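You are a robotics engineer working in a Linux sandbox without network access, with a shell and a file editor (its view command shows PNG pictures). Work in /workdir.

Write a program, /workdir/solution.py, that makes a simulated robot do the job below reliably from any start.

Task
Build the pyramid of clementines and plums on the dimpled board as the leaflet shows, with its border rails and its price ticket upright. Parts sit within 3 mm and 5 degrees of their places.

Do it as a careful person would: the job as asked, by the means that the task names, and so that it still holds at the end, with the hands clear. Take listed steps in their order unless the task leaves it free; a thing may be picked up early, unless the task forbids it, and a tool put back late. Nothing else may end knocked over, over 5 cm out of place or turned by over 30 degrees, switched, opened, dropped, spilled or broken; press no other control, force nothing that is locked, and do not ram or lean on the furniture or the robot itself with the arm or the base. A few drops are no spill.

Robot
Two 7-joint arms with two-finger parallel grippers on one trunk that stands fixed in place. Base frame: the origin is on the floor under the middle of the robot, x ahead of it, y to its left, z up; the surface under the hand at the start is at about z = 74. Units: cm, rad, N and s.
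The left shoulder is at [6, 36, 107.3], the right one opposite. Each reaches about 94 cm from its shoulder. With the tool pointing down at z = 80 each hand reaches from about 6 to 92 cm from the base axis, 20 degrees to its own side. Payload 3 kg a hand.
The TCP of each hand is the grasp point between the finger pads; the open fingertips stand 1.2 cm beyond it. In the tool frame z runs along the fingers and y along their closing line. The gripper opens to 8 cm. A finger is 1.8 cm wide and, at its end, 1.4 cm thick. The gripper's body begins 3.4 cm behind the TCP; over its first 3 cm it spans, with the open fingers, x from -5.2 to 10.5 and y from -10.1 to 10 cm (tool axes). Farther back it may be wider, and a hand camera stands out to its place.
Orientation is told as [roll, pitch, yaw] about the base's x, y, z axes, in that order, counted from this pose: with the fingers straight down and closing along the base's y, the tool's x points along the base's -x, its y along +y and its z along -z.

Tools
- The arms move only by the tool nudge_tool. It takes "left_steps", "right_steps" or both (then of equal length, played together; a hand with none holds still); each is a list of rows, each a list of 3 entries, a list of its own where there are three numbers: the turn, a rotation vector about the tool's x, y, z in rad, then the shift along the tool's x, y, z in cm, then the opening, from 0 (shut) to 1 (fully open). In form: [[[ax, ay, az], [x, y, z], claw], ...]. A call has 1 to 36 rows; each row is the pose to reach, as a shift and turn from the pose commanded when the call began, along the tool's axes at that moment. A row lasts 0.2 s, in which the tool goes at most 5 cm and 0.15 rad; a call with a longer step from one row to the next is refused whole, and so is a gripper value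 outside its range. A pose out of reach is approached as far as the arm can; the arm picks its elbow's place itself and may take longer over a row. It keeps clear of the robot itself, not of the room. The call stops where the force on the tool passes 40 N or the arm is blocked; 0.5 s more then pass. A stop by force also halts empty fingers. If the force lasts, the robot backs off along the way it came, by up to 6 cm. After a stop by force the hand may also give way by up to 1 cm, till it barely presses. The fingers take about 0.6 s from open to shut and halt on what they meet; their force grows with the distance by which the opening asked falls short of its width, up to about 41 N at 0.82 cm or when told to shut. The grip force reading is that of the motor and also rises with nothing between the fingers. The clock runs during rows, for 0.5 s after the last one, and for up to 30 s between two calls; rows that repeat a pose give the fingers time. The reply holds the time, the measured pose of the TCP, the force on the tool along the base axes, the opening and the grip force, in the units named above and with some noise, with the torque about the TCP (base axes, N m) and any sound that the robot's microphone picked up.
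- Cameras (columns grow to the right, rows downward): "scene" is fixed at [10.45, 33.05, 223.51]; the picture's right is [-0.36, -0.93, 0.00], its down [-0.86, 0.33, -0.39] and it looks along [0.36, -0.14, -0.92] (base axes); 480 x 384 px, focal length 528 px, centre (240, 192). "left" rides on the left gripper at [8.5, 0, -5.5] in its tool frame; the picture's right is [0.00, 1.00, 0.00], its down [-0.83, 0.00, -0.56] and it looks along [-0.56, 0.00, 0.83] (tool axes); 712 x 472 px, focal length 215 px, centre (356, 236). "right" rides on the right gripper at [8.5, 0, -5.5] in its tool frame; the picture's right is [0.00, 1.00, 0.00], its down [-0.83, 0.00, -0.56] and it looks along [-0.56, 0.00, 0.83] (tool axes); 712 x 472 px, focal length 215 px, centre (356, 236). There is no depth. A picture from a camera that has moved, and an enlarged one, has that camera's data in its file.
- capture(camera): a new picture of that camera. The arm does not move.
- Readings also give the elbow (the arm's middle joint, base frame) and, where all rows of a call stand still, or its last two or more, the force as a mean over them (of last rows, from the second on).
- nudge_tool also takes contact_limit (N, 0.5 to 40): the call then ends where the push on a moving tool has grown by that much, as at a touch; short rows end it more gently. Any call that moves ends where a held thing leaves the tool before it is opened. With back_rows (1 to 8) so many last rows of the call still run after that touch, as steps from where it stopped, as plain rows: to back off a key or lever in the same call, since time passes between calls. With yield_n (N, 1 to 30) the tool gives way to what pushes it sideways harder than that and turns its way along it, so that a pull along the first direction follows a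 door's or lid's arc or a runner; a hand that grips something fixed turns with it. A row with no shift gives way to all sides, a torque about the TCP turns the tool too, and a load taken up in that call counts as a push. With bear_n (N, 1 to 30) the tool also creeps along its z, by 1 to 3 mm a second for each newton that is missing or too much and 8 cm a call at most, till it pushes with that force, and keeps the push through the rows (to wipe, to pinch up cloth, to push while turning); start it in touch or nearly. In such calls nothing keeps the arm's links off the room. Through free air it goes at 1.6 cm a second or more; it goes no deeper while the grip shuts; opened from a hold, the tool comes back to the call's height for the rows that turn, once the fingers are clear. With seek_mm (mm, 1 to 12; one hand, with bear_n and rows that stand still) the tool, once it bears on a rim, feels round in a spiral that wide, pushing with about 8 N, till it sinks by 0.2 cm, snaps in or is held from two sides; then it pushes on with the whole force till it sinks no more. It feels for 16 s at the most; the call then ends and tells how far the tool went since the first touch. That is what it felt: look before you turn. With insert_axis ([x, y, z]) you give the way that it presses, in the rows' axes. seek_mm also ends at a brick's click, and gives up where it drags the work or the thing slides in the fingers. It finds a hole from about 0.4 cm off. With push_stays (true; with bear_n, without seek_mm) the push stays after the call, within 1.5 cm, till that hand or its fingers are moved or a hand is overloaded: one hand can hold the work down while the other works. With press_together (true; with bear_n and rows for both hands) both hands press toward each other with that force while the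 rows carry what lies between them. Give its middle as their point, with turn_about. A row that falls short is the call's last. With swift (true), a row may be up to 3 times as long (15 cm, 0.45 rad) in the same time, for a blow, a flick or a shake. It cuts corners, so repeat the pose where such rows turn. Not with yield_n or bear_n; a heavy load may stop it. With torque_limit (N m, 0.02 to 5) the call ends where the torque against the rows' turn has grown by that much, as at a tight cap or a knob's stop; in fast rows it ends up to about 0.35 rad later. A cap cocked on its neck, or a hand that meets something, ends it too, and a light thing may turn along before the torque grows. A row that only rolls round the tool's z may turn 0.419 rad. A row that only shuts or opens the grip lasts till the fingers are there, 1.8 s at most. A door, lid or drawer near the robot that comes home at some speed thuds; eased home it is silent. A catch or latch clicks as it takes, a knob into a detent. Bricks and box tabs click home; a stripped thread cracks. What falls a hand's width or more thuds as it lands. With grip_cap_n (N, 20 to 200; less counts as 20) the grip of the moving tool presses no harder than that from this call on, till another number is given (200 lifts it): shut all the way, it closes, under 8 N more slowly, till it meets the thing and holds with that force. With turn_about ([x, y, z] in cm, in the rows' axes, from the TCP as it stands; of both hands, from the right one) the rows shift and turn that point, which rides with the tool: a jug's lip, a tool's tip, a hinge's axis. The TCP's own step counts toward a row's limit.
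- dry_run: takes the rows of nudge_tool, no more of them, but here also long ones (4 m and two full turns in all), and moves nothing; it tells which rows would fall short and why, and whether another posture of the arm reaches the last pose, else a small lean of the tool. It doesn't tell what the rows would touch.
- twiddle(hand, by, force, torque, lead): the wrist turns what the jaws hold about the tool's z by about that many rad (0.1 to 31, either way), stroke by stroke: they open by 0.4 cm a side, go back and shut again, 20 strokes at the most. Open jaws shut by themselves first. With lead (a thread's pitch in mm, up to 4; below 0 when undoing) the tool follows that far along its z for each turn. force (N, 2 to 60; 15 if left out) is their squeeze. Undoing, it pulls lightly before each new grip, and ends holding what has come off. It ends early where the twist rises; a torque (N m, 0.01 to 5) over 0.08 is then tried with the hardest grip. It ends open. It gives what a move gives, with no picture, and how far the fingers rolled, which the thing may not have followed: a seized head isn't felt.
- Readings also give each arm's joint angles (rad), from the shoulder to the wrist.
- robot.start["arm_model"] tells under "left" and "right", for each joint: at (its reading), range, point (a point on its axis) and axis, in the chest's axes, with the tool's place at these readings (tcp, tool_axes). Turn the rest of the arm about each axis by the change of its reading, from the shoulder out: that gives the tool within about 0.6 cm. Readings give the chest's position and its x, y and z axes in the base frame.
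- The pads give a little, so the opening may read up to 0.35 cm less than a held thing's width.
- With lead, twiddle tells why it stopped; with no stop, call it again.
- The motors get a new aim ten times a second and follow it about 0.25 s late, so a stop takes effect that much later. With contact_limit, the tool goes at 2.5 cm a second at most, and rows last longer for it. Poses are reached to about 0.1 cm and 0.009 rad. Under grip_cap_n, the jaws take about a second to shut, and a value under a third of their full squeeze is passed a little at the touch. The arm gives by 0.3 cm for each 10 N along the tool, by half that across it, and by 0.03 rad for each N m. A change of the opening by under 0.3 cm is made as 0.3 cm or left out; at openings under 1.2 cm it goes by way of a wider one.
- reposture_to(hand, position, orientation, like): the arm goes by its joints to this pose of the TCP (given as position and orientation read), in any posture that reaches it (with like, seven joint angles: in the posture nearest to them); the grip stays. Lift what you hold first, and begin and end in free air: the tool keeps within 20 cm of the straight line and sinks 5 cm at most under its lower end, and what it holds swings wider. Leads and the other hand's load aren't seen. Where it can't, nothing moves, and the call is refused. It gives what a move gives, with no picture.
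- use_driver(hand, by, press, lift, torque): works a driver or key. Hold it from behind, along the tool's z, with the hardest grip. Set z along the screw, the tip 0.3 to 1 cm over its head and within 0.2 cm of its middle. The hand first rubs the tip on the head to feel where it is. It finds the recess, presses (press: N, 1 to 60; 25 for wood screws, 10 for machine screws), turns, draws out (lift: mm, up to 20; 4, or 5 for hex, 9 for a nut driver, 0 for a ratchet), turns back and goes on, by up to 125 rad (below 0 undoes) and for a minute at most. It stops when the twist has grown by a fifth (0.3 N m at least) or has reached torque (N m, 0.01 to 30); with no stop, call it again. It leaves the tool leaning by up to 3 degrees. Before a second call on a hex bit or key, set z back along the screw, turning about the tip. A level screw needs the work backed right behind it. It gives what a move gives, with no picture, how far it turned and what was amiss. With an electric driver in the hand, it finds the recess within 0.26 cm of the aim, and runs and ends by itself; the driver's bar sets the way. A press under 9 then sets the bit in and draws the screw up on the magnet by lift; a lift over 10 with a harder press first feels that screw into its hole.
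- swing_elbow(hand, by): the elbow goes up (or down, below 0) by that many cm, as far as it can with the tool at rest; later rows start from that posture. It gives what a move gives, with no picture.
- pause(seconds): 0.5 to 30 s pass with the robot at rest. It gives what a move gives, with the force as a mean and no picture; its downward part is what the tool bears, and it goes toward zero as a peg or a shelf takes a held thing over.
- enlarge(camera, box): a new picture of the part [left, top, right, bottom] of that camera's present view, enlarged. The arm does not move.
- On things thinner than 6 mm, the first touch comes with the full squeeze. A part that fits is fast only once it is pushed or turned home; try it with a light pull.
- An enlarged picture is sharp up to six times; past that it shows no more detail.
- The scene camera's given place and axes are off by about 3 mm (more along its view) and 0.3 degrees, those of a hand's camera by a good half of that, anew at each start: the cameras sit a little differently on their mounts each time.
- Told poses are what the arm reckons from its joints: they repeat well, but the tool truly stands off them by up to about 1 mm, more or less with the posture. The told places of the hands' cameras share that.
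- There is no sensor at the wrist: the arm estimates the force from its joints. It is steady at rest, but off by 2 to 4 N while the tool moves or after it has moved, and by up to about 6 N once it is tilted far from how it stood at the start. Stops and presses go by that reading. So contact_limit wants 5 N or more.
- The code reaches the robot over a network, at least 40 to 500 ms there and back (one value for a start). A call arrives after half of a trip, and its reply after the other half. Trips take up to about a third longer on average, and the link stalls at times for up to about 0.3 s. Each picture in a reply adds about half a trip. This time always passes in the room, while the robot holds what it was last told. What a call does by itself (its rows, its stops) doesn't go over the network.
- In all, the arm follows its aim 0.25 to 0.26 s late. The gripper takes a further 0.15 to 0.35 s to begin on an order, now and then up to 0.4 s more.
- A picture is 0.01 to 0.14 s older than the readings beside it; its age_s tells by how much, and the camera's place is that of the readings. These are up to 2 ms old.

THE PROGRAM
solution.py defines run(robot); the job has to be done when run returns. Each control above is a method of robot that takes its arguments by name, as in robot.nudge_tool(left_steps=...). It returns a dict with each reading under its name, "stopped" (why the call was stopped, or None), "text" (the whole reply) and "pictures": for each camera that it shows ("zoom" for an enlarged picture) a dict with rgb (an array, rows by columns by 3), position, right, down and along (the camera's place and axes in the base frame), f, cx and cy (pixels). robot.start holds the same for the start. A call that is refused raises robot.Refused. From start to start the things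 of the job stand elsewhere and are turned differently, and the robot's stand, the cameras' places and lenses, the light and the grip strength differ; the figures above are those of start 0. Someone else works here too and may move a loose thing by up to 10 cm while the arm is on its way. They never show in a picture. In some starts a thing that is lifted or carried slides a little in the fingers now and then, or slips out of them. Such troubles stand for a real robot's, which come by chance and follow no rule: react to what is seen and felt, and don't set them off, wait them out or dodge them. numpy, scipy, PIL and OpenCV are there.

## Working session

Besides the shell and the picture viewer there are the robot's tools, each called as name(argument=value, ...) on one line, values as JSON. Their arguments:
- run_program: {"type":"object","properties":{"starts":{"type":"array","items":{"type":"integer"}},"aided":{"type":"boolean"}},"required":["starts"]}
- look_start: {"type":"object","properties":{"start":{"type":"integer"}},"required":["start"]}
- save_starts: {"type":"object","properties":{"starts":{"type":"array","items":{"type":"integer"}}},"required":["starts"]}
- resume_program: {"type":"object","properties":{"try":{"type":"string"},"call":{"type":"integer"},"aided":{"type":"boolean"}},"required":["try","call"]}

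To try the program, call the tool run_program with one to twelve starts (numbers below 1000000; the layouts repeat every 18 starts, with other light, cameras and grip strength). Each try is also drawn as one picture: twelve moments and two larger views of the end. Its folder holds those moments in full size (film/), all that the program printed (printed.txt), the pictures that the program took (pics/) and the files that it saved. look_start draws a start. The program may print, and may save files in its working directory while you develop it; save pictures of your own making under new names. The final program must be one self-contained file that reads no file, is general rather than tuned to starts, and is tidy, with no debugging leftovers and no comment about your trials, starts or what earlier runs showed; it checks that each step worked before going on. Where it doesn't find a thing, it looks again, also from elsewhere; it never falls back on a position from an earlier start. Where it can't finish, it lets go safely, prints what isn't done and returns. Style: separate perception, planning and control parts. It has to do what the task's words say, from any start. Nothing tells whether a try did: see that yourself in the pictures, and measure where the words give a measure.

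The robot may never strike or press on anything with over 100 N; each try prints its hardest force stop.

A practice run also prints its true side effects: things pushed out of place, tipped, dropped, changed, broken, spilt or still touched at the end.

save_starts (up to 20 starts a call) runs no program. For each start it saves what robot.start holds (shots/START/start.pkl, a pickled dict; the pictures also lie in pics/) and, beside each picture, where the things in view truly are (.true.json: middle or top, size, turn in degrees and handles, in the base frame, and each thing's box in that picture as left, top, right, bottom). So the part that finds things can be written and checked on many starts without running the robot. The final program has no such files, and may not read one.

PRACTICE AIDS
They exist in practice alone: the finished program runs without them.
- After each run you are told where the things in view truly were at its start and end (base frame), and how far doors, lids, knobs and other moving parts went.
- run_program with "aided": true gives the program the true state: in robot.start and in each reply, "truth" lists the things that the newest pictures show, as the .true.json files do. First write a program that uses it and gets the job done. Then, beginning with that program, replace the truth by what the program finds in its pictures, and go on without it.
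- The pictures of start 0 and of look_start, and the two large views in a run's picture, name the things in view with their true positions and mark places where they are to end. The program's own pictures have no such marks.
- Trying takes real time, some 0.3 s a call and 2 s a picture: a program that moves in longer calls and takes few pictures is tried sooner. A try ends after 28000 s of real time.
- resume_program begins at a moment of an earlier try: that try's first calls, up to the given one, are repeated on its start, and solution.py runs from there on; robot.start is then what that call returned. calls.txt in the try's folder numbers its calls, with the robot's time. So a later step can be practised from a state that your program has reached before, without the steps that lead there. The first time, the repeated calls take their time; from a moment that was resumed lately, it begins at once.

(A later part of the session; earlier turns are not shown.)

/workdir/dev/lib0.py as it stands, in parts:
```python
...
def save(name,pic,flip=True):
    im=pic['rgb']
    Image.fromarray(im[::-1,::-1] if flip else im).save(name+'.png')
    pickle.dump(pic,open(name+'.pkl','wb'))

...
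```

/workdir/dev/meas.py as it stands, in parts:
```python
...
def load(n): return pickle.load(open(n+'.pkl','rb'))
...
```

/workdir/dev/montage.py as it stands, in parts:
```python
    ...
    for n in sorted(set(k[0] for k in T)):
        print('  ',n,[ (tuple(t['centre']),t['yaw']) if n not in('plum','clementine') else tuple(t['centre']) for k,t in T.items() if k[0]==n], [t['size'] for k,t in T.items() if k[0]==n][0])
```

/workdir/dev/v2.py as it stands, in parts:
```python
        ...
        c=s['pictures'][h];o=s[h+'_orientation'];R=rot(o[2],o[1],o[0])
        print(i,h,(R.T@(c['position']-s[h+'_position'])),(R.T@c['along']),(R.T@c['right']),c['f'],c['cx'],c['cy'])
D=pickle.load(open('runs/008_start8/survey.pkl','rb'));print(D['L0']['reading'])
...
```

View /workdir/view/a.png

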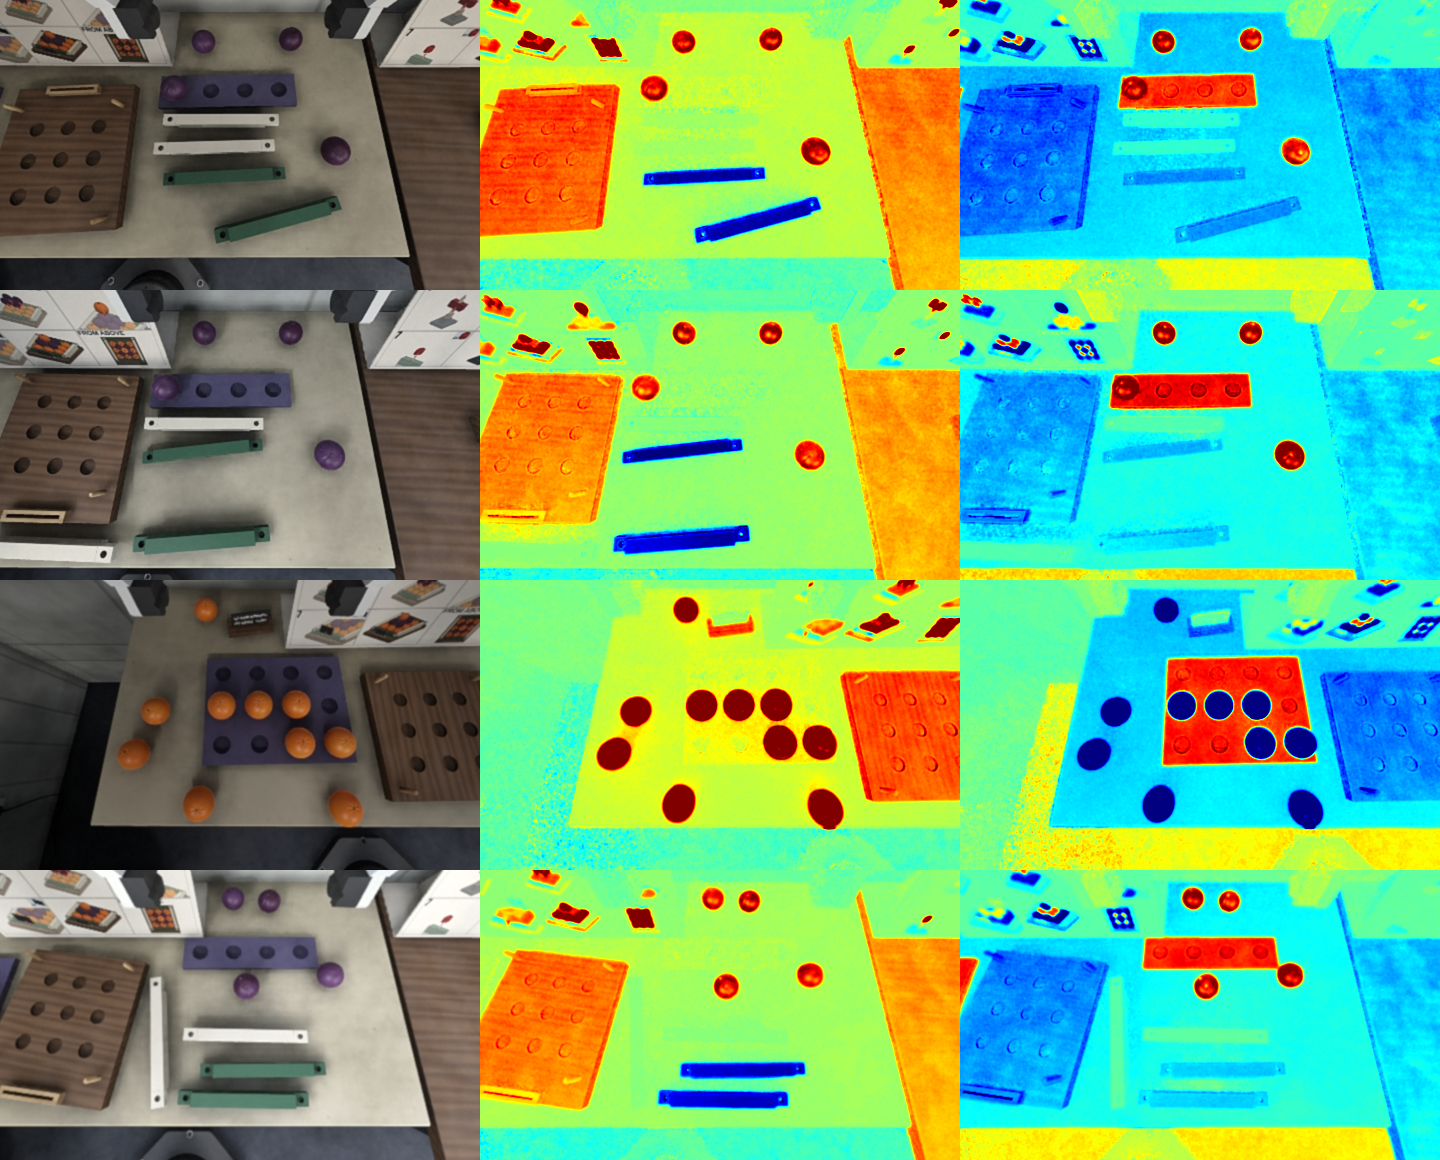

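```bash
cd /workdir; mkdir -p src; cat > src/a_model.py <<'E'
"""Builds the fruit pyramid of the leaflet: green rails, white rails, nine clementines, four plums,
one clementine and the price ticket.  Lengths are in cm, angles in rad, places in the base frame."""
import itertools

import cv2
import numpy as np
from scipy.optimize import least_squares
from scipy.spatial.transform import Rotation

# ======================================================================================================
# Model: poses, the shapes of the things and of the hand
# ======================================================================================================

X, Y, Z = np.eye(3)
FINGERS_DOWN = np.diag([-1.0, 1.0, -1.0])


def turn(vector):
    return Rotation.from_rotvec(vector).as_matrix()


def turn_between(a, b):
    """The rotation vector, in the base frame, that takes the axes a to the axes b."""
    return Rotation.from_matrix(b @ a.T).as_rotvec()


def unit(v):
    return v / (np.linalg.norm(v, axis=-1, keepdims=True) + 1e-12)


def norm(v):
    return np.linalg.norm(v, axis=-1)


def ramp(x, zero, one):
    return np.clip((x - zero) / (one - zero), 0.0, 1.0)


def wrap(angle, period=2 * np.pi):
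    return (angle + period / 2) % period - period / 2


class Pose:
    def __init__(self, p=(0, 0, 0), axes=None):
        self.p = np.array(p, float)
        self.R = np.eye(3) if axes is None else np.array(axes, float)

    @staticmethod
    def level(x, y, z, yaw=0.0):
        return Pose((x, y, z), turn(Z * yaw))

    @staticmethod
    def hand(p, yaw=0.0, lean=(0.0, 0.0)):
        """Fingers down, turned by yaw, and then leaning so that they point towards lean (x, y)."""
        return Pose(p, turn([lean[1], -lean[0], 0.0]) @ turn(Z * yaw) @ FINGERS_DOWN)

    def __matmul__(self, other):
        return Pose(self.R @ other.p + self.p, self.R @ other.R)

    def inv(self):
        return Pose(-self.R.T @ self.p, self.R.T)

    def out(self, points):
        return np.asarray(points, float) @ self.R.T + self.p

    def into(self, points):
        return (np.asarray(points, float) - self.p) @ self.R

    def shifted(self, shift):
        return Pose(self.p + shift, self.R)

    def changed(self, twist):
        """Shifted by twist[:3] and turned by twist[3:], both along its own axes."""
        return self @ Pose(twist[:3], turn(twist[3:]))

    @property
    def yaw(self):
        return float(np.arctan2(self.R[1, 0], self.R[0, 0]))

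    @property
    def tilt(self):
        return float(np.arccos(np.clip(self.R[2, 2], -1, 1)))


class Box:
    def __init__(self, pose, half):
        self.pose, self.half = pose, np.array(half, float)

    @staticmethod
    def span(x, y, z):
        low, high = np.array([sorted(x), sorted(y), sorted(z)], float).T
        return Box(Pose((low + high) / 2), (high - low) / 2)

    def placed(self, pose):
        return Box(pose @ self.pose, self.half)

    def distance(self, points):
        d = np.abs(self.pose.into(points)) - self.half
        return norm(np.maximum(d, 0)) + np.minimum(d.max(-1), 0)

    def hides(self, eye, points, grow):
        start, half = self.pose.into(eye), self.half + grow
        ray = self.pose.into(points) - start
        ray = np.where(np.abs(ray) < 1e-9, 1e-9, ray)
        a, b = (-half - start) / ray, (half - start) / ray
        enter, leave = np.minimum(a, b).max(-1), np.maximum(a, b).min(-1)
        return (enter < leave) & (enter < 1) & (leave > 0)


class Ball:
    def __init__(self, centre, radius):
        self.centre, self.radius = np.array(centre, float), radius

    def placed(self, pose):
        return Ball(pose.out(self.centre), self.radius)

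    def distance(self, points):
        return norm(points - self.centre) - self.radius

    def hides(self, eye, points, grow):
        ray = points - eye
        t = np.clip((ray @ (self.centre - eye)) / (ray * ray).sum(-1), 0, 1)
        return norm(eye + ray * t[..., None] - self.centre) < self.radius + grow


TABLE_Z = 74.0
TABLE_HALF = (24.6, 60.0)
FRUIT_R = 2.5
FRUIT_ON_TABLE, FRUIT_ON_TRAY, TRAY_TOP = 2.44, 3.12, 1.0

# The board's frame: on the table under the middle dimple, x along the slot, y away from the slot.
BOARD_X, BOARD_Y, BOARD_TOP = (-11.2, 11.2), (-13.8, 11.2), 2.2
DIMPLE_PITCH, DIMPLE_R = 5.6, 1.3
PEG_AT, PEG_R, PEG_TOP = 9.4, 0.4, 5.5
SLOT_Y, SLOT_HALF, SLOT_BLOCK_HALF, SLOT_TOP, SLOT_FLOOR = -13.0, (4.17, 0.27), (4.9, 0.8), 3.2, 2.2

# A rail's, the ticket's and its holder's frame: in the middle of the foot, x along the length.
RAIL_HALF, RAIL_BODY, RAIL_SIDE, RAIL_TOP, HOLE_R = 10.6, 8.3, 1.0, 2.8, 0.46
TICKET_HALF, TICKET_TOP, TICKET_FOOT = (4.0, 0.17), 5.2, 0.4
HOLDER_HALF, HOLDER_TOP = (5.0, 2.0), 1.5

# The leaflet's frame: in the middle of its front foot, x towards the wall.
LEAFLET_HALF, LEAFLET_SLANT, LEAFLET_LEAN, LEAFLET_DEPTH = 21.2, 30.3, np.radians(20), 14.6
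LEAFLET_FACE = Pose((0, 0, 0.2), turn(Y * LEAFLET_LEAN))

FRUITS = ("clementine", "plum")
RAILS = ("green rail", "white rail")
DIMPLES = DIMPLE_PITCH * np.array(list(itertools.product((-1, 0, 1), repeat=2)), float)
PEGS = PEG_AT * np.array(list(itertools.product((-1, 1), repeat=2)), float)


def both(half):
    return -half, half


def rail_solids(tab):
    return [Box.span(both(RAIL_BODY), both(RAIL_SIDE), (0, RAIL_TOP)), Box.span(both(RAIL_HALF), both(RAIL_SIDE), tab)]


SOLIDS = {
    "table": [],
    "board": [Box.span(BOARD_X, BOARD_Y, (0, BOARD_TOP)),
              Box.span(both(SLOT_BLOCK_HALF[0]), SLOT_Y + np.array(both(SLOT_BLOCK_HALF[1])), (0, SLOT_TOP))]
    + [Box(Pose((x, y, PEG_TOP / 2)), (PEG_R, PEG_R, PEG_TOP / 2)) for x, y in PEGS],
    "green rail": rail_solids((0, RAIL_TOP / 2)),
    "white rail": rail_solids((RAIL_TOP / 2, RAIL_TOP)),
    "ticket": [Box.span(both(TICKET_HALF[0]), both(TICKET_HALF[1]), (0, TICKET_TOP))],
    "holder": [Box.span(both(HOLDER_HALF[0]), both(HOLDER_HALF[1]), (0, HOLDER_TOP))],
    "leaflet": [Box.span((0, 0.5), both(LEAFLET_HALF), (0, LEAFLET_SLANT)).placed(LEAFLET_FACE),
                Box.span((7.0, LEAFLET_DEPTH), both(13.0), (0, 18.5))],
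    "clementine": [Ball((0, 0, 0), FRUIT_R)],
    "plum": [Ball((0, 0, 0), FRUIT_R)],
}


class Thing:
    def __init__(self, kind, pose):
        self.kind, self.pose = kind, pose
        self.place = None

    @property
    def solids(self):
        return [solid.placed(self.pose) for solid in SOLIDS[self.kind]]


CAMERA_MOUNT = Pose((8.5, 0, -5.5), np.array([[0, 1, 0], [-0.8268, 0, -0.5625], [-0.5625, 0, 0.8268]]).T)
FINGER_TIP = 1.25
HAND_BODY = Box.span(both(2.1), both(10.1), (-10.8, -3.3))


def finger_solids(gap):
    """The fingers in the tool frame: the pad, and the shank that leads outwards from it."""
    parts = []
    for side in (-1, 1):
        inner = gap / 2
        parts.append(Box.span(both(0.9), (side * inner, side * (inner + 1.4)), (-0.6, FINGER_TIP)))
        parts.append(Box.span(both(1.05), (side * (inner + 0.8), side * (inner + 2.7)), (-3.4, -0.6)))
    return parts
E
cat > src/b_vision.py <<'E'


# ======================================================================================================
# Perception: pictures, colours and edges
# ======================================================================================================

DARK_INSIDE = np.ones(3) / np.sqrt(3)
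BRIGHT_INSIDE = -DARK_INSIDE
ANY_STEP = np.zeros(3)
GREEN_INSIDE = np.array([1.0, -1.0, 0.0]) * 2.0
RED_INSIDE = -GREEN_INSIDE
ORANGE_INSIDE = np.array([-1.0, 0.3, 0.7])
WARM_INSIDE = np.array([-1.0, -1.0, 2.0])


class Camera:
    """A hand camera's colour balance, and how far it sits off its told place."""

    def __init__(self):
        self.offset = np.zeros(6)
        self.balance = None

    def set_balance(self, rgb):
        """Makes the table top neutral.  It is found as the commonest colour near a pale beige."""
        casing = np.median(rgb[435:465, 200:512].reshape(-1, 3), axis=0)
        logs = np.log(cv2.blur(rgb[:410].astype(np.float32), (3, 3)).reshape(-1, 3) + 1) - np.log(casing + 1)
        chroma = logs[logs[:, 1] > -1.1][:, [0, 2]] - logs[logs[:, 1] > -1.1][:, [1]]
        table = np.array([0.04, -0.15])
        for radius in (0.07, 0.05, 0.03, 0.03):
            near = norm(chroma - table) < radius
            if near.any():
                table = np.median(chroma[near], axis=0)
        self.balance = casing / casing[1] * np.exp([table[0], 0, table[1]])


class View:
    """One picture of a hand camera."""

    def __init__(self, picture, camera, gap):
        axes = np.array([picture["right"], picture["down"], picture["along"]], float).T
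        self.told = Pose(picture["position"], Rotation.from_matrix(axes).as_matrix())
        self.camera, self.f = camera, picture["f"]
        self.centre = np.array([picture["cx"], picture["cy"]]) - 0.5
        self.tool = self.told @ CAMERA_MOUNT.inv()
        self.hand = [part.placed(self.tool) for part in finger_solids(gap) + [HAND_BODY]]
        rgb = np.asarray(picture["rgb"])
        if camera.balance is None:
            camera.set_balance(rgb)
        self.size = np.array(rgb.shape[1::-1])
        smooth = cv2.GaussianBlur((rgb / camera.balance).astype(np.float32), (0, 0), 0.7)
        smooth /= np.percentile(smooth[:410, :, 1], 75)
        self.slopes = [cv2.Sobel(smooth, -1, 1 - k, k, ksize=3, scale=1 / 8) for k in (0, 1)]
        self.logs = np.log(smooth + 0.04)

    @property
    def pose(self):
        return self.told.changed(self.camera.offset)

    def project(self, points, pose=None):
        local = (pose or self.pose).into(points)
        return self.centre + self.f * local[..., :2] / np.maximum(local[..., 2:], 1e-3)

    def sees(self, points, solids=(), own=()):
        """Which points lie in the picture, hidden neither by the hand nor by solids nor by their own thing."""
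        eye, pixels = self.pose.p, self.project(points)
        seen = ((pixels > 3) & (pixels < self.size - 4)).all(-1)
        for parts, grow in ((self.hand, 0.25), (solids, 0.12), (own, -0.04)):
            for part in parts:
                seen[seen] = ~part.hides(eye, points[seen], grow)
        return seen

    def sample(self, image, pixels):
        pixels = pixels.astype(np.float32)
        return cv2.remap(image, pixels[..., 0], pixels[..., 1], cv2.INTER_LINEAR, borderMode=cv2.BORDER_REPLICATE)

    def shade(self, name):
        """How much each pixel has the named colour, from 0 to 1; or its log brightness."""
        light = self.logs[..., 1]
        red, blue = self.logs[..., 0] - light, self.logs[..., 2] - light
        if name == "light":
            return light
        if name == "clementine":
            return ramp(red, 0.22, 0.36) * ramp(red - blue, 0.55, 0.8)
        if name == "plum":
            return ramp(red, 0.08, 0.18) * ramp(blue, 0.12, 0.25)
        if name == "green rail":
            return ramp(red, -0.15, -0.3) * ramp(blue, 0.25, 0.12)
        if name == "brown":
            return ramp(red, 0.07, 0.14) * ramp(blue, 0.1, 0.02) * ramp(red - blue, 0.75, 0.55)
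        if name == "table":
            return ramp(np.hypot(red, blue), 0.08, 0.04) * ramp(light, -1.2, -0.8)
        if name == "black":
            return ramp(light, -0.7, -1.1) * ramp(red, 0.1, 0.03) * ramp(blue, 0.4, 0.28)
        return ramp(np.hypot(red + 0.03, blue - 0.1), 0.2, 0.12) * ramp(light, -0.1, 0.25)

    def trace(self, points, tangents, outwards, cues, reach):
        """Looks across each model edge, up to reach cm, for the edge in the picture.
        Returns the edges' normals, the pixels found and how strong the edges are there."""
        pixels = self.project(points)
        along = unit(self.project(points + 0.05 * tangents) - pixels)
        normals = along[:, ::-1] * [1, -1]
        normals *= np.where(((self.project(points + 0.05 * outwards) - pixels) * normals).sum(-1) < 0, -1, 1)[:, None]
        span = np.maximum(reach * self.f / self.pose.into(points)[:, 2], 2.0)
        steps = np.linspace(-1, 1, 41)
        line = pixels[:, None] + normals[:, None] * (span[:, None] * steps)[..., None]
        slope = sum(self.sample(self.slopes[k], line + side * along[:, None]) * normals[:, k, None, None]
                    for k in (0, 1) for side in (-1, 0, 1)) / 3
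        grey = slope.mean(-1, keepdims=True)
        answer = np.where(cues.any(-1)[:, None], (slope * cues[:, None]).sum(-1), norm(grey + 2.5 * (slope - grey)))
        peaks = (answer[:, 1:-1] >= answer[:, :-2]) & (answer[:, 1:-1] > answer[:, 2:])
        best = 1 + np.argmax(peaks * answer[:, 1:-1] * np.exp(-steps[1:-1] ** 2), axis=1)
        rows = np.arange(len(points))
        strength = np.maximum(answer[rows, best], 0) * peaks[rows, best - 1]
        crest = np.maximum(answer - 0.7 * strength[:, None], 0)
        crest *= np.abs(steps - steps[best][:, None]) * span[:, None] < np.maximum(1.5, 0.06 * span[:, None])
        middle = (crest * steps).sum(1) / (crest.sum(1) + 1e-9)
        return normals, pixels + normals * (middle * span)[:, None], strength


class Edges:
    """Points on a thing's edges, in its own frame.  An edge with two faces counts only as an outline."""

    def __init__(self):
        self.rows = np.zeros((0, 6, 3))

    def add(self, points, tangents, outwards, cue, faces=(0 * X, 0 * X)):
        self.rows = np.concatenate([self.rows, np.stack(np.broadcast_arrays(points, tangents, outwards, cue, *faces), 1)])
        return self

    def line(self, a, b, outward, cue, step, faces=(0 * X, 0 * X)):
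        a, b = np.array(a, float), np.array(b, float)
        count = max(2, int(norm(b - a) / step))
        shares = (np.arange(count) + 0.75) / (count + 0.5)
        return self.add(a + shares[:, None] * (b - a), unit(b - a), outward, cue, faces)

    def rectangle(self, x, y, z, cue, step):
        for k, side in enumerate((-1, 1)):
            self.line((x[k], y[0], z), (x[k], y[1], z), side * X, cue, step)
            self.line((x[0], y[k], z), (x[1], y[k], z), side * Y, cue, step)
        return self

    def circle(self, centre, radius, cue, count):
        angles = np.arange(count) * 2 * np.pi / count
        spokes = np.stack([np.cos(angles), np.sin(angles), 0 * angles], 1)
        return self.add(centre + radius * spokes, np.cross(Z, spokes), spokes, cue)

    def prism(self, profile, half, cue, step):
        """The outline of a profile (x, z; anticlockwise) that is drawn out along y."""
        corners = [np.array([x, 0, z], float) for x, z in profile]
        for before, a, b in zip(np.roll(corners, 1, 0), corners, np.roll(corners, -1, 0)):
            face, last = unit(np.cross(Y, b - a)), unit(np.cross(Y, a - before))
            for side in (-Y, Y):
                self.line(a + side * half, b + side * half, face + side, cue, step, (face, side))
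            if last @ (b - a) < 0:
                self.line(a - Y * half, a + Y * half, face + last, cue, min(step, 0.3), (face, last))
        return self

    def facing(self, eye):
        sides = [((eye - self.rows[:, 0]) * self.rows[:, k]).sum(-1) for k in (4, 5)]
        return self.rows[sides[0] * sides[1] <= 0]


def oblong(half, top):
    return [(-half, 0), (half, 0), (half, top), (-half, top)]


def model_edges():
    board = Edges().prism(oblong(BOARD_X[1], BOARD_TOP), np.ptp(BOARD_Y) / 2, RED_INSIDE, 1.0)
    board.rows[:, 0, 1] += np.mean(BOARD_Y)
    for x, y in DIMPLES:
        board.circle(np.array([x, y, BOARD_TOP]), DIMPLE_R, DARK_INSIDE, 24)
    for half, cue in ((SLOT_BLOCK_HALF, BRIGHT_INSIDE), (SLOT_HALF, DARK_INSIDE)):
        board.rectangle(both(half[0]), SLOT_Y + np.array(both(half[1])), SLOT_TOP, cue, 0.5)
    tab = RAIL_TOP / 2
    green = Edges().prism([(-RAIL_HALF, 0), (RAIL_HALF, 0), (RAIL_HALF, tab), (RAIL_BODY, tab), (RAIL_BODY, RAIL_TOP),
                           (-RAIL_BODY, RAIL_TOP), (-RAIL_BODY, tab), (-RAIL_HALF, tab)], RAIL_SIDE, GREEN_INSIDE, 0.4)
    white = Edges().rectangle(both(RAIL_HALF), both(RAIL_SIDE), RAIL_TOP, BRIGHT_INSIDE, 0.4)
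    for x in both(PEG_AT):
        green.circle(np.array([x, 0, tab]), HOLE_R, DARK_INSIDE, 20)
        white.circle(np.array([x, 0, RAIL_TOP]), HOLE_R, DARK_INSIDE, 20)
    leaflet = Edges().line(*LEAFLET_FACE.out([-Y * LEAFLET_HALF, Y * LEAFLET_HALF]), -Z, BRIGHT_INSIDE, 0.7)
    for side in (-Y, Y):
        leaflet.line(*LEAFLET_FACE.out([side * LEAFLET_HALF, side * LEAFLET_HALF + Z * LEAFLET_SLANT]), side,
                     BRIGHT_INSIDE, 0.7)
    depth, width = TABLE_HALF
    table = Edges().line((-depth, -width, 0), (-depth, width, 0), -X, BRIGHT_INSIDE, 1.5)
    table.line((depth, -width, 0), (depth, width, 0), X, BRIGHT_INSIDE, 1.5)
    for side in (-1, 1):
        table.line((-depth, side * width, 0), (depth, side * width, 0), side * Y, BRIGHT_INSIDE, 1.5)
    return {"board": board, "green rail": green, "white rail": white, "leaflet": leaflet, "table": table,
            "ticket": Edges().prism(oblong(TICKET_HALF[0], TICKET_TOP), TICKET_HALF[1], DARK_INSIDE, 0.25),
            "holder": Edges().prism(oblong(HOLDER_HALF[0], HOLDER_TOP), HOLDER_HALF[1], RED_INSIDE, 0.4)}


EDGES = model_edges()


def edges_from(thing, eye):
    """The rows (point, tangent, outward, cue) of the thing's edges as they face an eye."""
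    eye = thing.pose.into(eye)
    if thing.kind not in FRUITS:
        return EDGES[thing.kind].facing(eye)
    share = min(FRUIT_R / norm(eye), 0.95)
    axes = np.linalg.svd(eye[None])[2][[1, 2, 0]]
    axes[1:] = np.cross(unit(eye), axes[0]), unit(eye)
    cue = ORANGE_INSIDE if thing.kind == "clementine" else ANY_STEP
    rows = Edges().circle(Z * FRUIT_R * share, FRUIT_R * np.sqrt(1 - share ** 2), cue, 48).rows
    rows[:, :3] = rows[:, :3] @ axes
    return rows


class Sighting:
    """The edges of one thing as they were traced in one view."""

    def __init__(self, thing, view, solids, reach):
        rows = edges_from(thing, view.pose.p)
        own = [] if thing.kind in FRUITS else thing.solids
        rows = rows[view.sees(thing.pose.out(rows[:, 0]), solids, own)]
        self.view, self.points, self.count = view, rows[:, 0], len(rows)
        if self.count:
            self.normals, self.pixels, strength = view.trace(
                thing.pose.out(self.points), rows[:, 1] @ thing.pose.R.T, rows[:, 2] @ thing.pose.R.T, rows[:, 3], reach)
            self.weights = ramp(strength, 0.012, 0.04)
            self.scale = view.f / view.pose.into(thing.pose.out(self.points))[:, 2]

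    def misses(self, pose, camera_pose=None):
        """How many pixels each model edge lies off the traced one."""
        return ((self.view.project(pose.out(self.points), camera_pose) - self.pixels) * self.normals).sum(-1)


ON_A_LEVEL = (3.0, 3.0, 1e-3, 1e-4, 1e-4, 0.3)
ANYWHERE = (3.0, 3.0, 3.0, 1e-4, 1e-4, 1e-4)
REACHES = (0.7, 0.45, 0.25, 0.15)


def fit(thing, views, others, freedom=ON_A_LEVEL, reaches=REACHES):
    """Moves the thing's pose onto its edges in the views; freedom tells how far it may well be off along and
    about its own axes.  Returns the share of the edge points in sight that were found, and their number."""
    solids = [solid for other in others if other is not thing for solid in other.solids]
    start, freedom, twist = thing.pose, np.array(freedom), np.zeros(6)
    for reach in reaches:
        sightings = [s for s in (Sighting(thing, view, solids, reach) for view in views) if s.count]
        if sum(s.count for s in sightings) < 8:
            thing.pose = start
            return 0.0, 0
        weights = np.concatenate([s.weights for s in sightings])
        scales = np.concatenate([s.scale for s in sightings])
        eyes = [s.view.pose for s in sightings]

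        def misses(t):
            pose = start.changed(t)
            return np.concatenate([s.misses(pose, eye) for s, eye in zip(sightings, eyes)])

        for _ in range(4):
            miss = misses(twist)
            slopes = np.stack([(misses(twist + d) - miss) * 1e4 for d in np.eye(6) * 1e-4], 1)
            trust = weights / (1 + (miss / np.maximum(0.5, 0.25 * reach * scales)) ** 2) ** 2
            twist = twist - np.linalg.solve(slopes.T * trust @ slopes + np.diag(freedom ** -2),
                                            slopes.T * trust @ miss + twist / freedom ** 2)
        thing.pose = start.changed(twist)
    found = weights * (np.abs(misses(twist)) < np.maximum(0.9, 0.07 * scales))
    return float(found.mean()), len(found)


def calibrate(camera, board, views, others):
    """Finds how the camera sits on its mount from views of the board with the hand turned differently."""
    solids = [solid for other in others if other is not board for solid in other.solids]
    doubt = np.array([0.2, 0.2, 0.2, 0.004, 0.004, 0.004, 3.0, 3.0, 0.05, 0.3])
    start, state = board.pose, np.concatenate([camera.offset, np.zeros(4)])

    def board_at(s):
        return start.changed(np.array([s[6], s[7], s[8], 0, 0, s[9]]))

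    for reach in (0.6, 0.3, 0.15):
        sightings = [s for s in (Sighting(board, view, solids, reach) for view in views) if s.count]

        def misses(s):
            parts = [g.misses(board_at(s), g.view.told.changed(s[:6])) * g.weights for g in sightings]
            return np.concatenate(parts + [0.3 * s / doubt])

        state = least_squares(misses, state, x_scale=doubt, loss="soft_l1", f_scale=0.4).x
        camera.offset, board.pose = state[:6], board_at(state)
E
cat > src/c_search.py <<'E'


# ======================================================================================================
# Perception: searching the table for things
# ======================================================================================================

class Chart:
    """What some views show of level planes over a part of the room, as maps with rows along x."""

    def __init__(self, views, low, high, cell, solids=()):
        self.views, self.low, self.cell, self.solids = views, np.array(low, float), cell, solids
        self.x, self.y = np.meshgrid(np.arange(low[0], high[0], cell), np.arange(low[1], high[1], cell), indexing="ij")
        self.planes = {}

    def plane(self, z):
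        if z not in self.planes:
            points = np.stack([self.x, self.y, np.full_like(self.x, z)], -1)
            self.planes[z] = []
            for view in self.views:
                coarse = view.sees(points[::2, ::2], self.solids)
                seen = coarse.repeat(2, 0).repeat(2, 1)[:self.x.shape[0], :self.x.shape[1]]
                weight = seen * (30 / norm(points - view.pose.p)) ** 4
                self.planes[z].append((view, view.project(points), weight))
        return self.planes[z]

    def map(self, name, z, unseen=0.0):
        total, weights = 1e-4 * unseen, 1e-4
        for view, pixels, weight in self.plane(z):
            total, weights = total + weight * view.sample(view.shade(name), pixels), weights + weight
        return (total / weights).astype(np.float32)

    def pits(self, z, radius):
        """How much darker a disc is than the ring around it."""
        light = self.map("light", z)
        return ramp(self.correlate(light, [(ring(1.5 * radius), 1), (ring(0.65 * radius), -1)]), 0.03, 0.3)

    def correlate(self, image, groups, yaw=0.0):
        """At each cell, the weighted sum of the image's means over groups of points around it."""
        size = int(max(norm(points).max() for points, _ in groups) / self.cell) + 2
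        kernel = np.zeros((2 * size + 1, 2 * size + 1), np.float32)
        for points, weight in groups:
            cells = np.rint(points @ turn(Z * yaw)[:2, :2].T / self.cell).astype(int) + size
            np.add.at(kernel, (cells[:, 0], cells[:, 1]), weight / len(points))
        return cv2.filter2D(image.astype(np.float32), -1, kernel, borderType=cv2.BORDER_CONSTANT)

    def match(self, layers, yaws, z, count=1, apart=1.5):
        """The best level poses for a template of layers (map, groups), each with its score."""
        best, best_yaw = np.full(self.x.shape, -np.inf), np.zeros(self.x.shape)
        for yaw in yaws:
            score = sum(self.correlate(image, groups, yaw) for image, groups in layers)
            best_yaw[score > best] = yaw
            best = np.maximum(best, score)
        found = []
        for _ in range(count):
            at = np.unravel_index(np.argmax(best), best.shape)
            found.append((float(best[at]), Pose.level(self.x[at], self.y[at], z, best_yaw[at])))
            best[np.hypot(self.x - self.x[at], self.y - self.y[at]) < apart] = -np.inf
        return found


def patch(x, y, step=0.25):
    spans = [np.linspace(a, b, int((b - a) / step) + 1) for a, b in (x, y)]
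    return np.stack(np.meshgrid(*spans), -1).reshape(-1, 2)


def frame(x, y, inner, outer, step=0.25):
    """The points between two distances outside a rectangle (inside it, where they are below 0)."""
    points = patch((x[0] - outer, x[1] + outer), (y[0] - outer, y[1] + outer), step)
    return points[(np.abs(points - [np.mean(x), np.mean(y)]) - [np.ptp(x) / 2, np.ptp(y) / 2]).max(-1) >= inner]


def ring(radius):
    angles = np.arange(24) * np.pi / 12
    return radius * np.stack([np.cos(angles), np.sin(angles)], 1)


def disc(radius):
    points = patch(both(radius), both(radius))
    return points[norm(points) <= radius]


def degrees(first, last, step):
    return np.radians(np.arange(first, last + 1e-6, step))


def find_table(views):
    chart = Chart(views, (5, -100), (125, 110), 1.0)
    x, y = both(TABLE_HALF[0]), both(TABLE_HALF[1])
    layers = [(chart.map("table", TABLE_Z, 0.4), [(frame(x, y, -3, -0.5, 1.0), 1), (frame(x, y, 0.5, 3, 1.0), -1)])]
    score, pose = chart.match(layers, degrees(-20, 20, 1), TABLE_Z)[0]
    table = Thing("table", pose)
    return table if score > 0.25 and fit(table, views, [], reaches=(2.0, 1.2, 0.6, 0.3))[0] > 0.25 else None


def table_chart(views, table, cell=0.25, solids=()):
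    corners = table.pose.out([(x, y, 0) for x in both(TABLE_HALF[0]) for y in both(TABLE_HALF[1])])
    return Chart(views, corners.min(0)[:2] - 2, corners.max(0)[:2] + 2, cell, solids)


def find_leaflet(views, table):
    """The leaflet's foot is where its paper begins to hide the table top."""
    chart = table_chart(views, table, 0.5)
    wide, sides = both(LEAFLET_HALF - 0.5), np.array([0, LEAFLET_HALF + 1.5])
    beside = np.concatenate([patch((-1.5, 1.5), both(1.0)) + side * sides for side in (-1, 1)])
    layers = [(chart.map("white", TABLE_Z), [(patch((0.5, 3), wide), 1), (patch((-2.5, -0.5), wide), -1), (beside, -0.5)]),
              (chart.map("table", TABLE_Z), [(patch((0.5, 8), wide), -1), (patch((-1.5, -0.5), wide), 0.5), (beside, 0.5)])]
    best = None
    for _, pose in chart.match(layers, table.pose.yaw + degrees(-10, 10, 2), TABLE_Z, 4, 2.0):
        leaflet = Thing("leaflet", pose)
        support = fit(leaflet, views, [], reaches=(1.5, 1.0, 0.5, 0.3))[0]
        if support > (best[0] + 0.05 if best else 0.3) and table.pose.into(leaflet.pose.p)[0] > 0:
            best = support, leaflet
    return best and best[1]


def find_board(views, table, others):
    chart = table_chart(views, table, solids=[s for other in others for s in other.solids])
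    top = TABLE_Z + BOARD_TOP
    brown = chart.map("brown", top)
    layers = [(chart.pits(top, DIMPLE_R) * brown, [(DIMPLES, 1)])]
    score, pose = chart.match(layers, degrees(0, 88, 2), TABLE_Z)[0]
    tries = []
    for quarter in range(4):
        board = Thing("board", pose @ Pose.level(0, 0, 0, quarter * np.pi / 2))
        tries.append((fit(board, views, others)[0], board))
    support, board = max(tries, key=lambda t: t[0])
    return board if score > 0.3 and support > 0.5 else None


def find_rails(kind, count, views, table, others):
    chart = table_chart(views, table, solids=[s for other in others if other.kind == "leaflet" for s in other.solids])
    top = TABLE_Z + RAIL_TOP
    length = RAIL_BODY if kind == "green rail" else RAIL_HALF
    colour = chart.map(kind, top)
    pits = chart.pits(top if kind == "white rail" else TABLE_Z + RAIL_TOP / 2, HOLE_R * 1.1)
    layers = [(colour, [(patch(both(length - 0.2), both(0.8)), 1), (frame(both(RAIL_HALF), both(RAIL_SIDE), 0.4, 1.0), -0.6)]),
              (pits, [(np.array([[-PEG_AT, 0], [PEG_AT, 0]]), 0.3)])]
    found = []
    for score, pose in chart.match(layers, degrees(0, 178, 2), TABLE_Z, count + 4, 2.5):
        rail = Thing(kind, pose)
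        if score > 0.6 and len(found) < count and fit(rail, views, others + found)[0] > 0.55 \
                and not any(overlap(rail, other) for other in others + found if other.kind in RAILS):
            found.append(rail)
    return found


def overlap(rail, other):
    spine = rail.pose.out(np.outer(np.linspace(-7, 7, 8), X) + Z * RAIL_TOP / 2)
    return (other.solids[0].distance(spine) < 0.3).any()


def colour_share(fruit, views, others):
    """How much of the fruit's visible face has its colour, and over how many points that was seen."""
    solids = [solid for other in others if other is not fruit for solid in other.solids]
    shares = [np.zeros(0)]
    for view in views:
        rim = edges_from(fruit, view.pose.p)[::3, 0]
        face = np.concatenate([unit(rim * share + unit(view.pose.p - fruit.pose.p) * (1 - share) * 2) for share in (0.3, 0.5, 0.7)])
        face = fruit.pose.p + FRUIT_R * face
        face = face[view.sees(face, solids)]
        if len(face):
            shares.append(view.sample(view.shade(fruit.kind), view.project(face)[None])[0])
    shares = np.concatenate(shares)
    return (float(shares.mean()) if len(shares) else 0.0), len(shares)


def find_fruits(kind, count, views, table, others, heights=(2.8,)):
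    """Up to count fruits of a kind, besides those among the others."""
    chart = table_chart(views, table, 0.4, [s for other in others if other.kind == "leaflet" for s in other.solids])
    guesses = []
    for height in heights:
        layers = [(chart.map(kind, TABLE_Z + height), [(disc(2.5), 1), (ring(3.4), -0.25)])]
        guesses += chart.match(layers, [0.0], TABLE_Z + height, 20, 3.0)
    found = []
    for score, pose in sorted(guesses, key=lambda guess: -guess[0]):
        known = [other for other in others + found if other.kind in FRUITS]
        if score < 0.45 or len(found) == count or any(norm(pose.p - other.pose.p) < 3.0 for other in known):
            continue
        fruit = Thing(kind, pose)
        support, number = fit(fruit, views, others + found, (1.0, 1.0, 1.0) + ANYWHERE[3:], (1.0,) + REACHES)
        if support > 0.5 and number > 15 and colour_share(fruit, views, others + found)[0] > 0.7 \
                and fruit.pose.p[2] > TABLE_Z + 1.8 and all(norm(fruit.pose.p - other.pose.p) > 4.3 for other in known):
            found.append(fruit)
    return found


def find_ticket(views, table, others):
    """The ticket and the holder that it stands in."""
    chart = table_chart(views, table, solids=[s for other in others for s in other.solids])
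    x, y = both(HOLDER_HALF[0]), both(HOLDER_HALF[1])
    face = patch(both(TICKET_HALF[0] - 0.2), (0, 0))
    layers = [(chart.map("brown", TABLE_Z + HOLDER_TOP, 0.3), [(frame(x, y, -0.9, -0.1), 1), (frame(x, y, 1.0, 2.0), -1)])]
    layers += [(chart.map("black", TABLE_Z + height, 0.2), [(face, 0.3)]) for height in (2.0, 3.6, 5.2)]
    layers += [(chart.map("black", TABLE_Z + 6.5), [(face, -0.3)])]
    best = None
    for _, pose in chart.match(layers, degrees(0, 177, 3), TABLE_Z, 4, 1.0):
        holder, ticket = Thing("holder", pose), Thing("ticket", pose.shifted(Z * TICKET_FOOT))
        support = fit(holder, views, others + [ticket])[0]
        ticket.pose = holder.pose.shifted(Z * TICKET_FOOT)
        support = min(support, fit(ticket, views, others + [holder])[0])
        if support > (best[0] if best else 0.4):
            best = support, ticket, holder
    return best and best[1:]
E
cat > dev/load.py <<'E'
import pickle,glob,numpy as np
np.set_printoptions(precision=2,suppress=True,linewidth=200)
src=''.join(open(f).read() for f in sorted(glob.glob('/workdir/src/*.py')))
exec(compile(src,'solution','exec'),globals())
from PIL import Image
def survey(i):
    D=pickle.load(open(glob.glob(f'/workdir/runs/*_start{i}/survey.pkl')[0],'rb'))
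    cams={'L':Camera(),'R':Camera()}
    V={k:View(D[k],cams[k[0]],8.0) for k in D}
    for k in V: V[k].rgb=D[k]['rgb']
    T={(t['name'],tuple(t['centre'])):t for k in D for t in D[k]['truth']}
    import json
    for c in ['scene','left','right']:
        for t in json.load(open(f'/workdir/shots/{i}/pics/000_{c}.true.json'))['things']: T[(t['name'],tuple(t['centre']))]=t
    return V,cams,list(T.values())
def draw(view,things,scale=2,box=None,reach=0.2):
    im=cv2.resize(view.rgb,None,fx=scale,fy=scale,interpolation=cv2.INTER_CUBIC)
    for t in things:
        s=Sighting(t,view,[q for o in things if o is not t for q in o.solids],reach)
        if not s.count: continue
        px=view.project(t.pose.out(s.points));m=s.misses(t.pose)
        for p,w,e in zip(px,s.weights,m):
            c=(0,255,0) if w>.5 and abs(e)<.9 else (255,0,0)
            q=np.round((p+.5)*scale-.5).astype(int); im[q[1]:q[1]+1+(scale>1),q[0]:q[0]+1+(scale>1)]=c
    return im[::-1,::-1]
E
cat > dev/t1.py <<'E'
import sys,time; sys.path.insert(0,'dev')
from load import *
for i in map(int,sys.argv[1:]):
    V,cams,T=survey(i); t0=time.time()
    table=find_table([V['L0'],V['R0']]); 
    wide=[V[k] for k in ('L0','R0','L1','R1')]
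    leaf=find_leaflet(wide,table)
    board=find_board(wide,table,[leaf])
    print(i,'table',table.pose.p,round(np.degrees(table.pose.yaw),2),'leaf',leaf and (leaf.pose.p,round(np.degrees(leaf.pose.yaw),2)),round(time.time()-t0,1))
    for h in 'RL':
        calibrate(cams[h],board,[V[h+k] for k in '234'],[leaf])
        b=[t for t in T if 'board' in t['name']][0]
        print('  ',h,cams[h].offset[:3],np.degrees(cams[h].offset[3:]),'board err',board.pose.out([0,-1.3,0])-b['centre']+[0,0,2.7],round(np.degrees(board.pose.yaw),2),b['yaw'])
    O=[leaf,board]
    O+=find_fruits('clementine',10,wide,table,O);O+=find_fruits('plum',4,wide,table,O)
    for k in RAILS: O+=find_rails(k,2,wide,table,O)
    tk=find_ticket(wide,table,O); O+=list(tk or [])
    print('   n',[sum(o.kind==k for o in O) for k in FRUITS+RAILS+('ticket',)],round(time.time()-t0,1))
    for k,n in [('clementine','clementine'),('plum','plum'),('green rail','green'),('white rail','white'),('ticket','ticket')]:
        e=[]
        for t in T:
            if n in t['name']:
                c=[o.pose.p+(0 if k in FRUITS else Z*1.4)-t['centre'] for o in O if o.kind==k]
                if c: e.append(min(c,key=norm))
        if e: print('    ',k,'mean',np.mean(e,0),'max',np.abs(e).max(0))
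    pickle.dump([(o.kind,o.pose.p,o.pose.R) for o in O+[table]],open(f'view/layout{i}.pkl','wb'))
    Image.fromarray(np.vstack([draw(V[k],O+[table])[110:] for k in ('L1','R1')])).save(f'view/det{i}.png')
E
python3 dev/t1.py 0 8
```

```text
0 table [69.11  5.98 74.  ] 0.19 leaf (array([78.88,  5.95, 74.  ]), np.float64(-1.04)) 1.0
   R [-0.03 -0.16 -0.23] [ 0.01  0.18 -0.11] board err [ 0.02 -0.02 -0.1 ] -92.21 -93.0
   L [0.01 0.   0.39] [-0.07  0.08 -0.16] board err [-0.11 -0.12 -0.27] -92.61 -93.0
   n [10, 4, 2, 2, 1] 6.7
     clementine mean [-0.22 -0.03 -0.12] max [0.42 0.11 0.23]
     plum mean [-0.08  0.03 -0.11] max [0.13 0.05 0.12]
     green rail mean [ 0.01 -0.03 -0.  ] max [0.04 0.03 0.  ]
     white rail mean [-0.13 -0.04 -0.  ] max [0.15 0.07 0.  ]
8 table [64.18 -3.75 74.  ] -0.26 leaf (array([74.23, -0.94, 74.  ]), np.float64(0.28)) 1.0
   R [0.03 0.05 0.32] [-0.17 -0.62  0.71] board err [-0.05 -0.14 -0.22] 91.98 93.0
   L [ 0.19  0.01 -0.14] [-0.1  -0.07  0.09] board err [ 0.09  0.11 -0.07] 92.42 93.0
   n [10, 4, 2, 2, 1] 6.7
     clementine mean [ 0.17  0.11 -0.16] max [0.55 0.22 0.43]
     plum mean [-0.03 -0.23 -0.26] max [0.03 0.23 0.26]
     green rail mean [-0.26 -0.1  -0.  ] max [0.34 0.19 0.  ]
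     white rail mean [-0.22 -0.16 -0.  ] max [0.26 0.19 0.  ]
```

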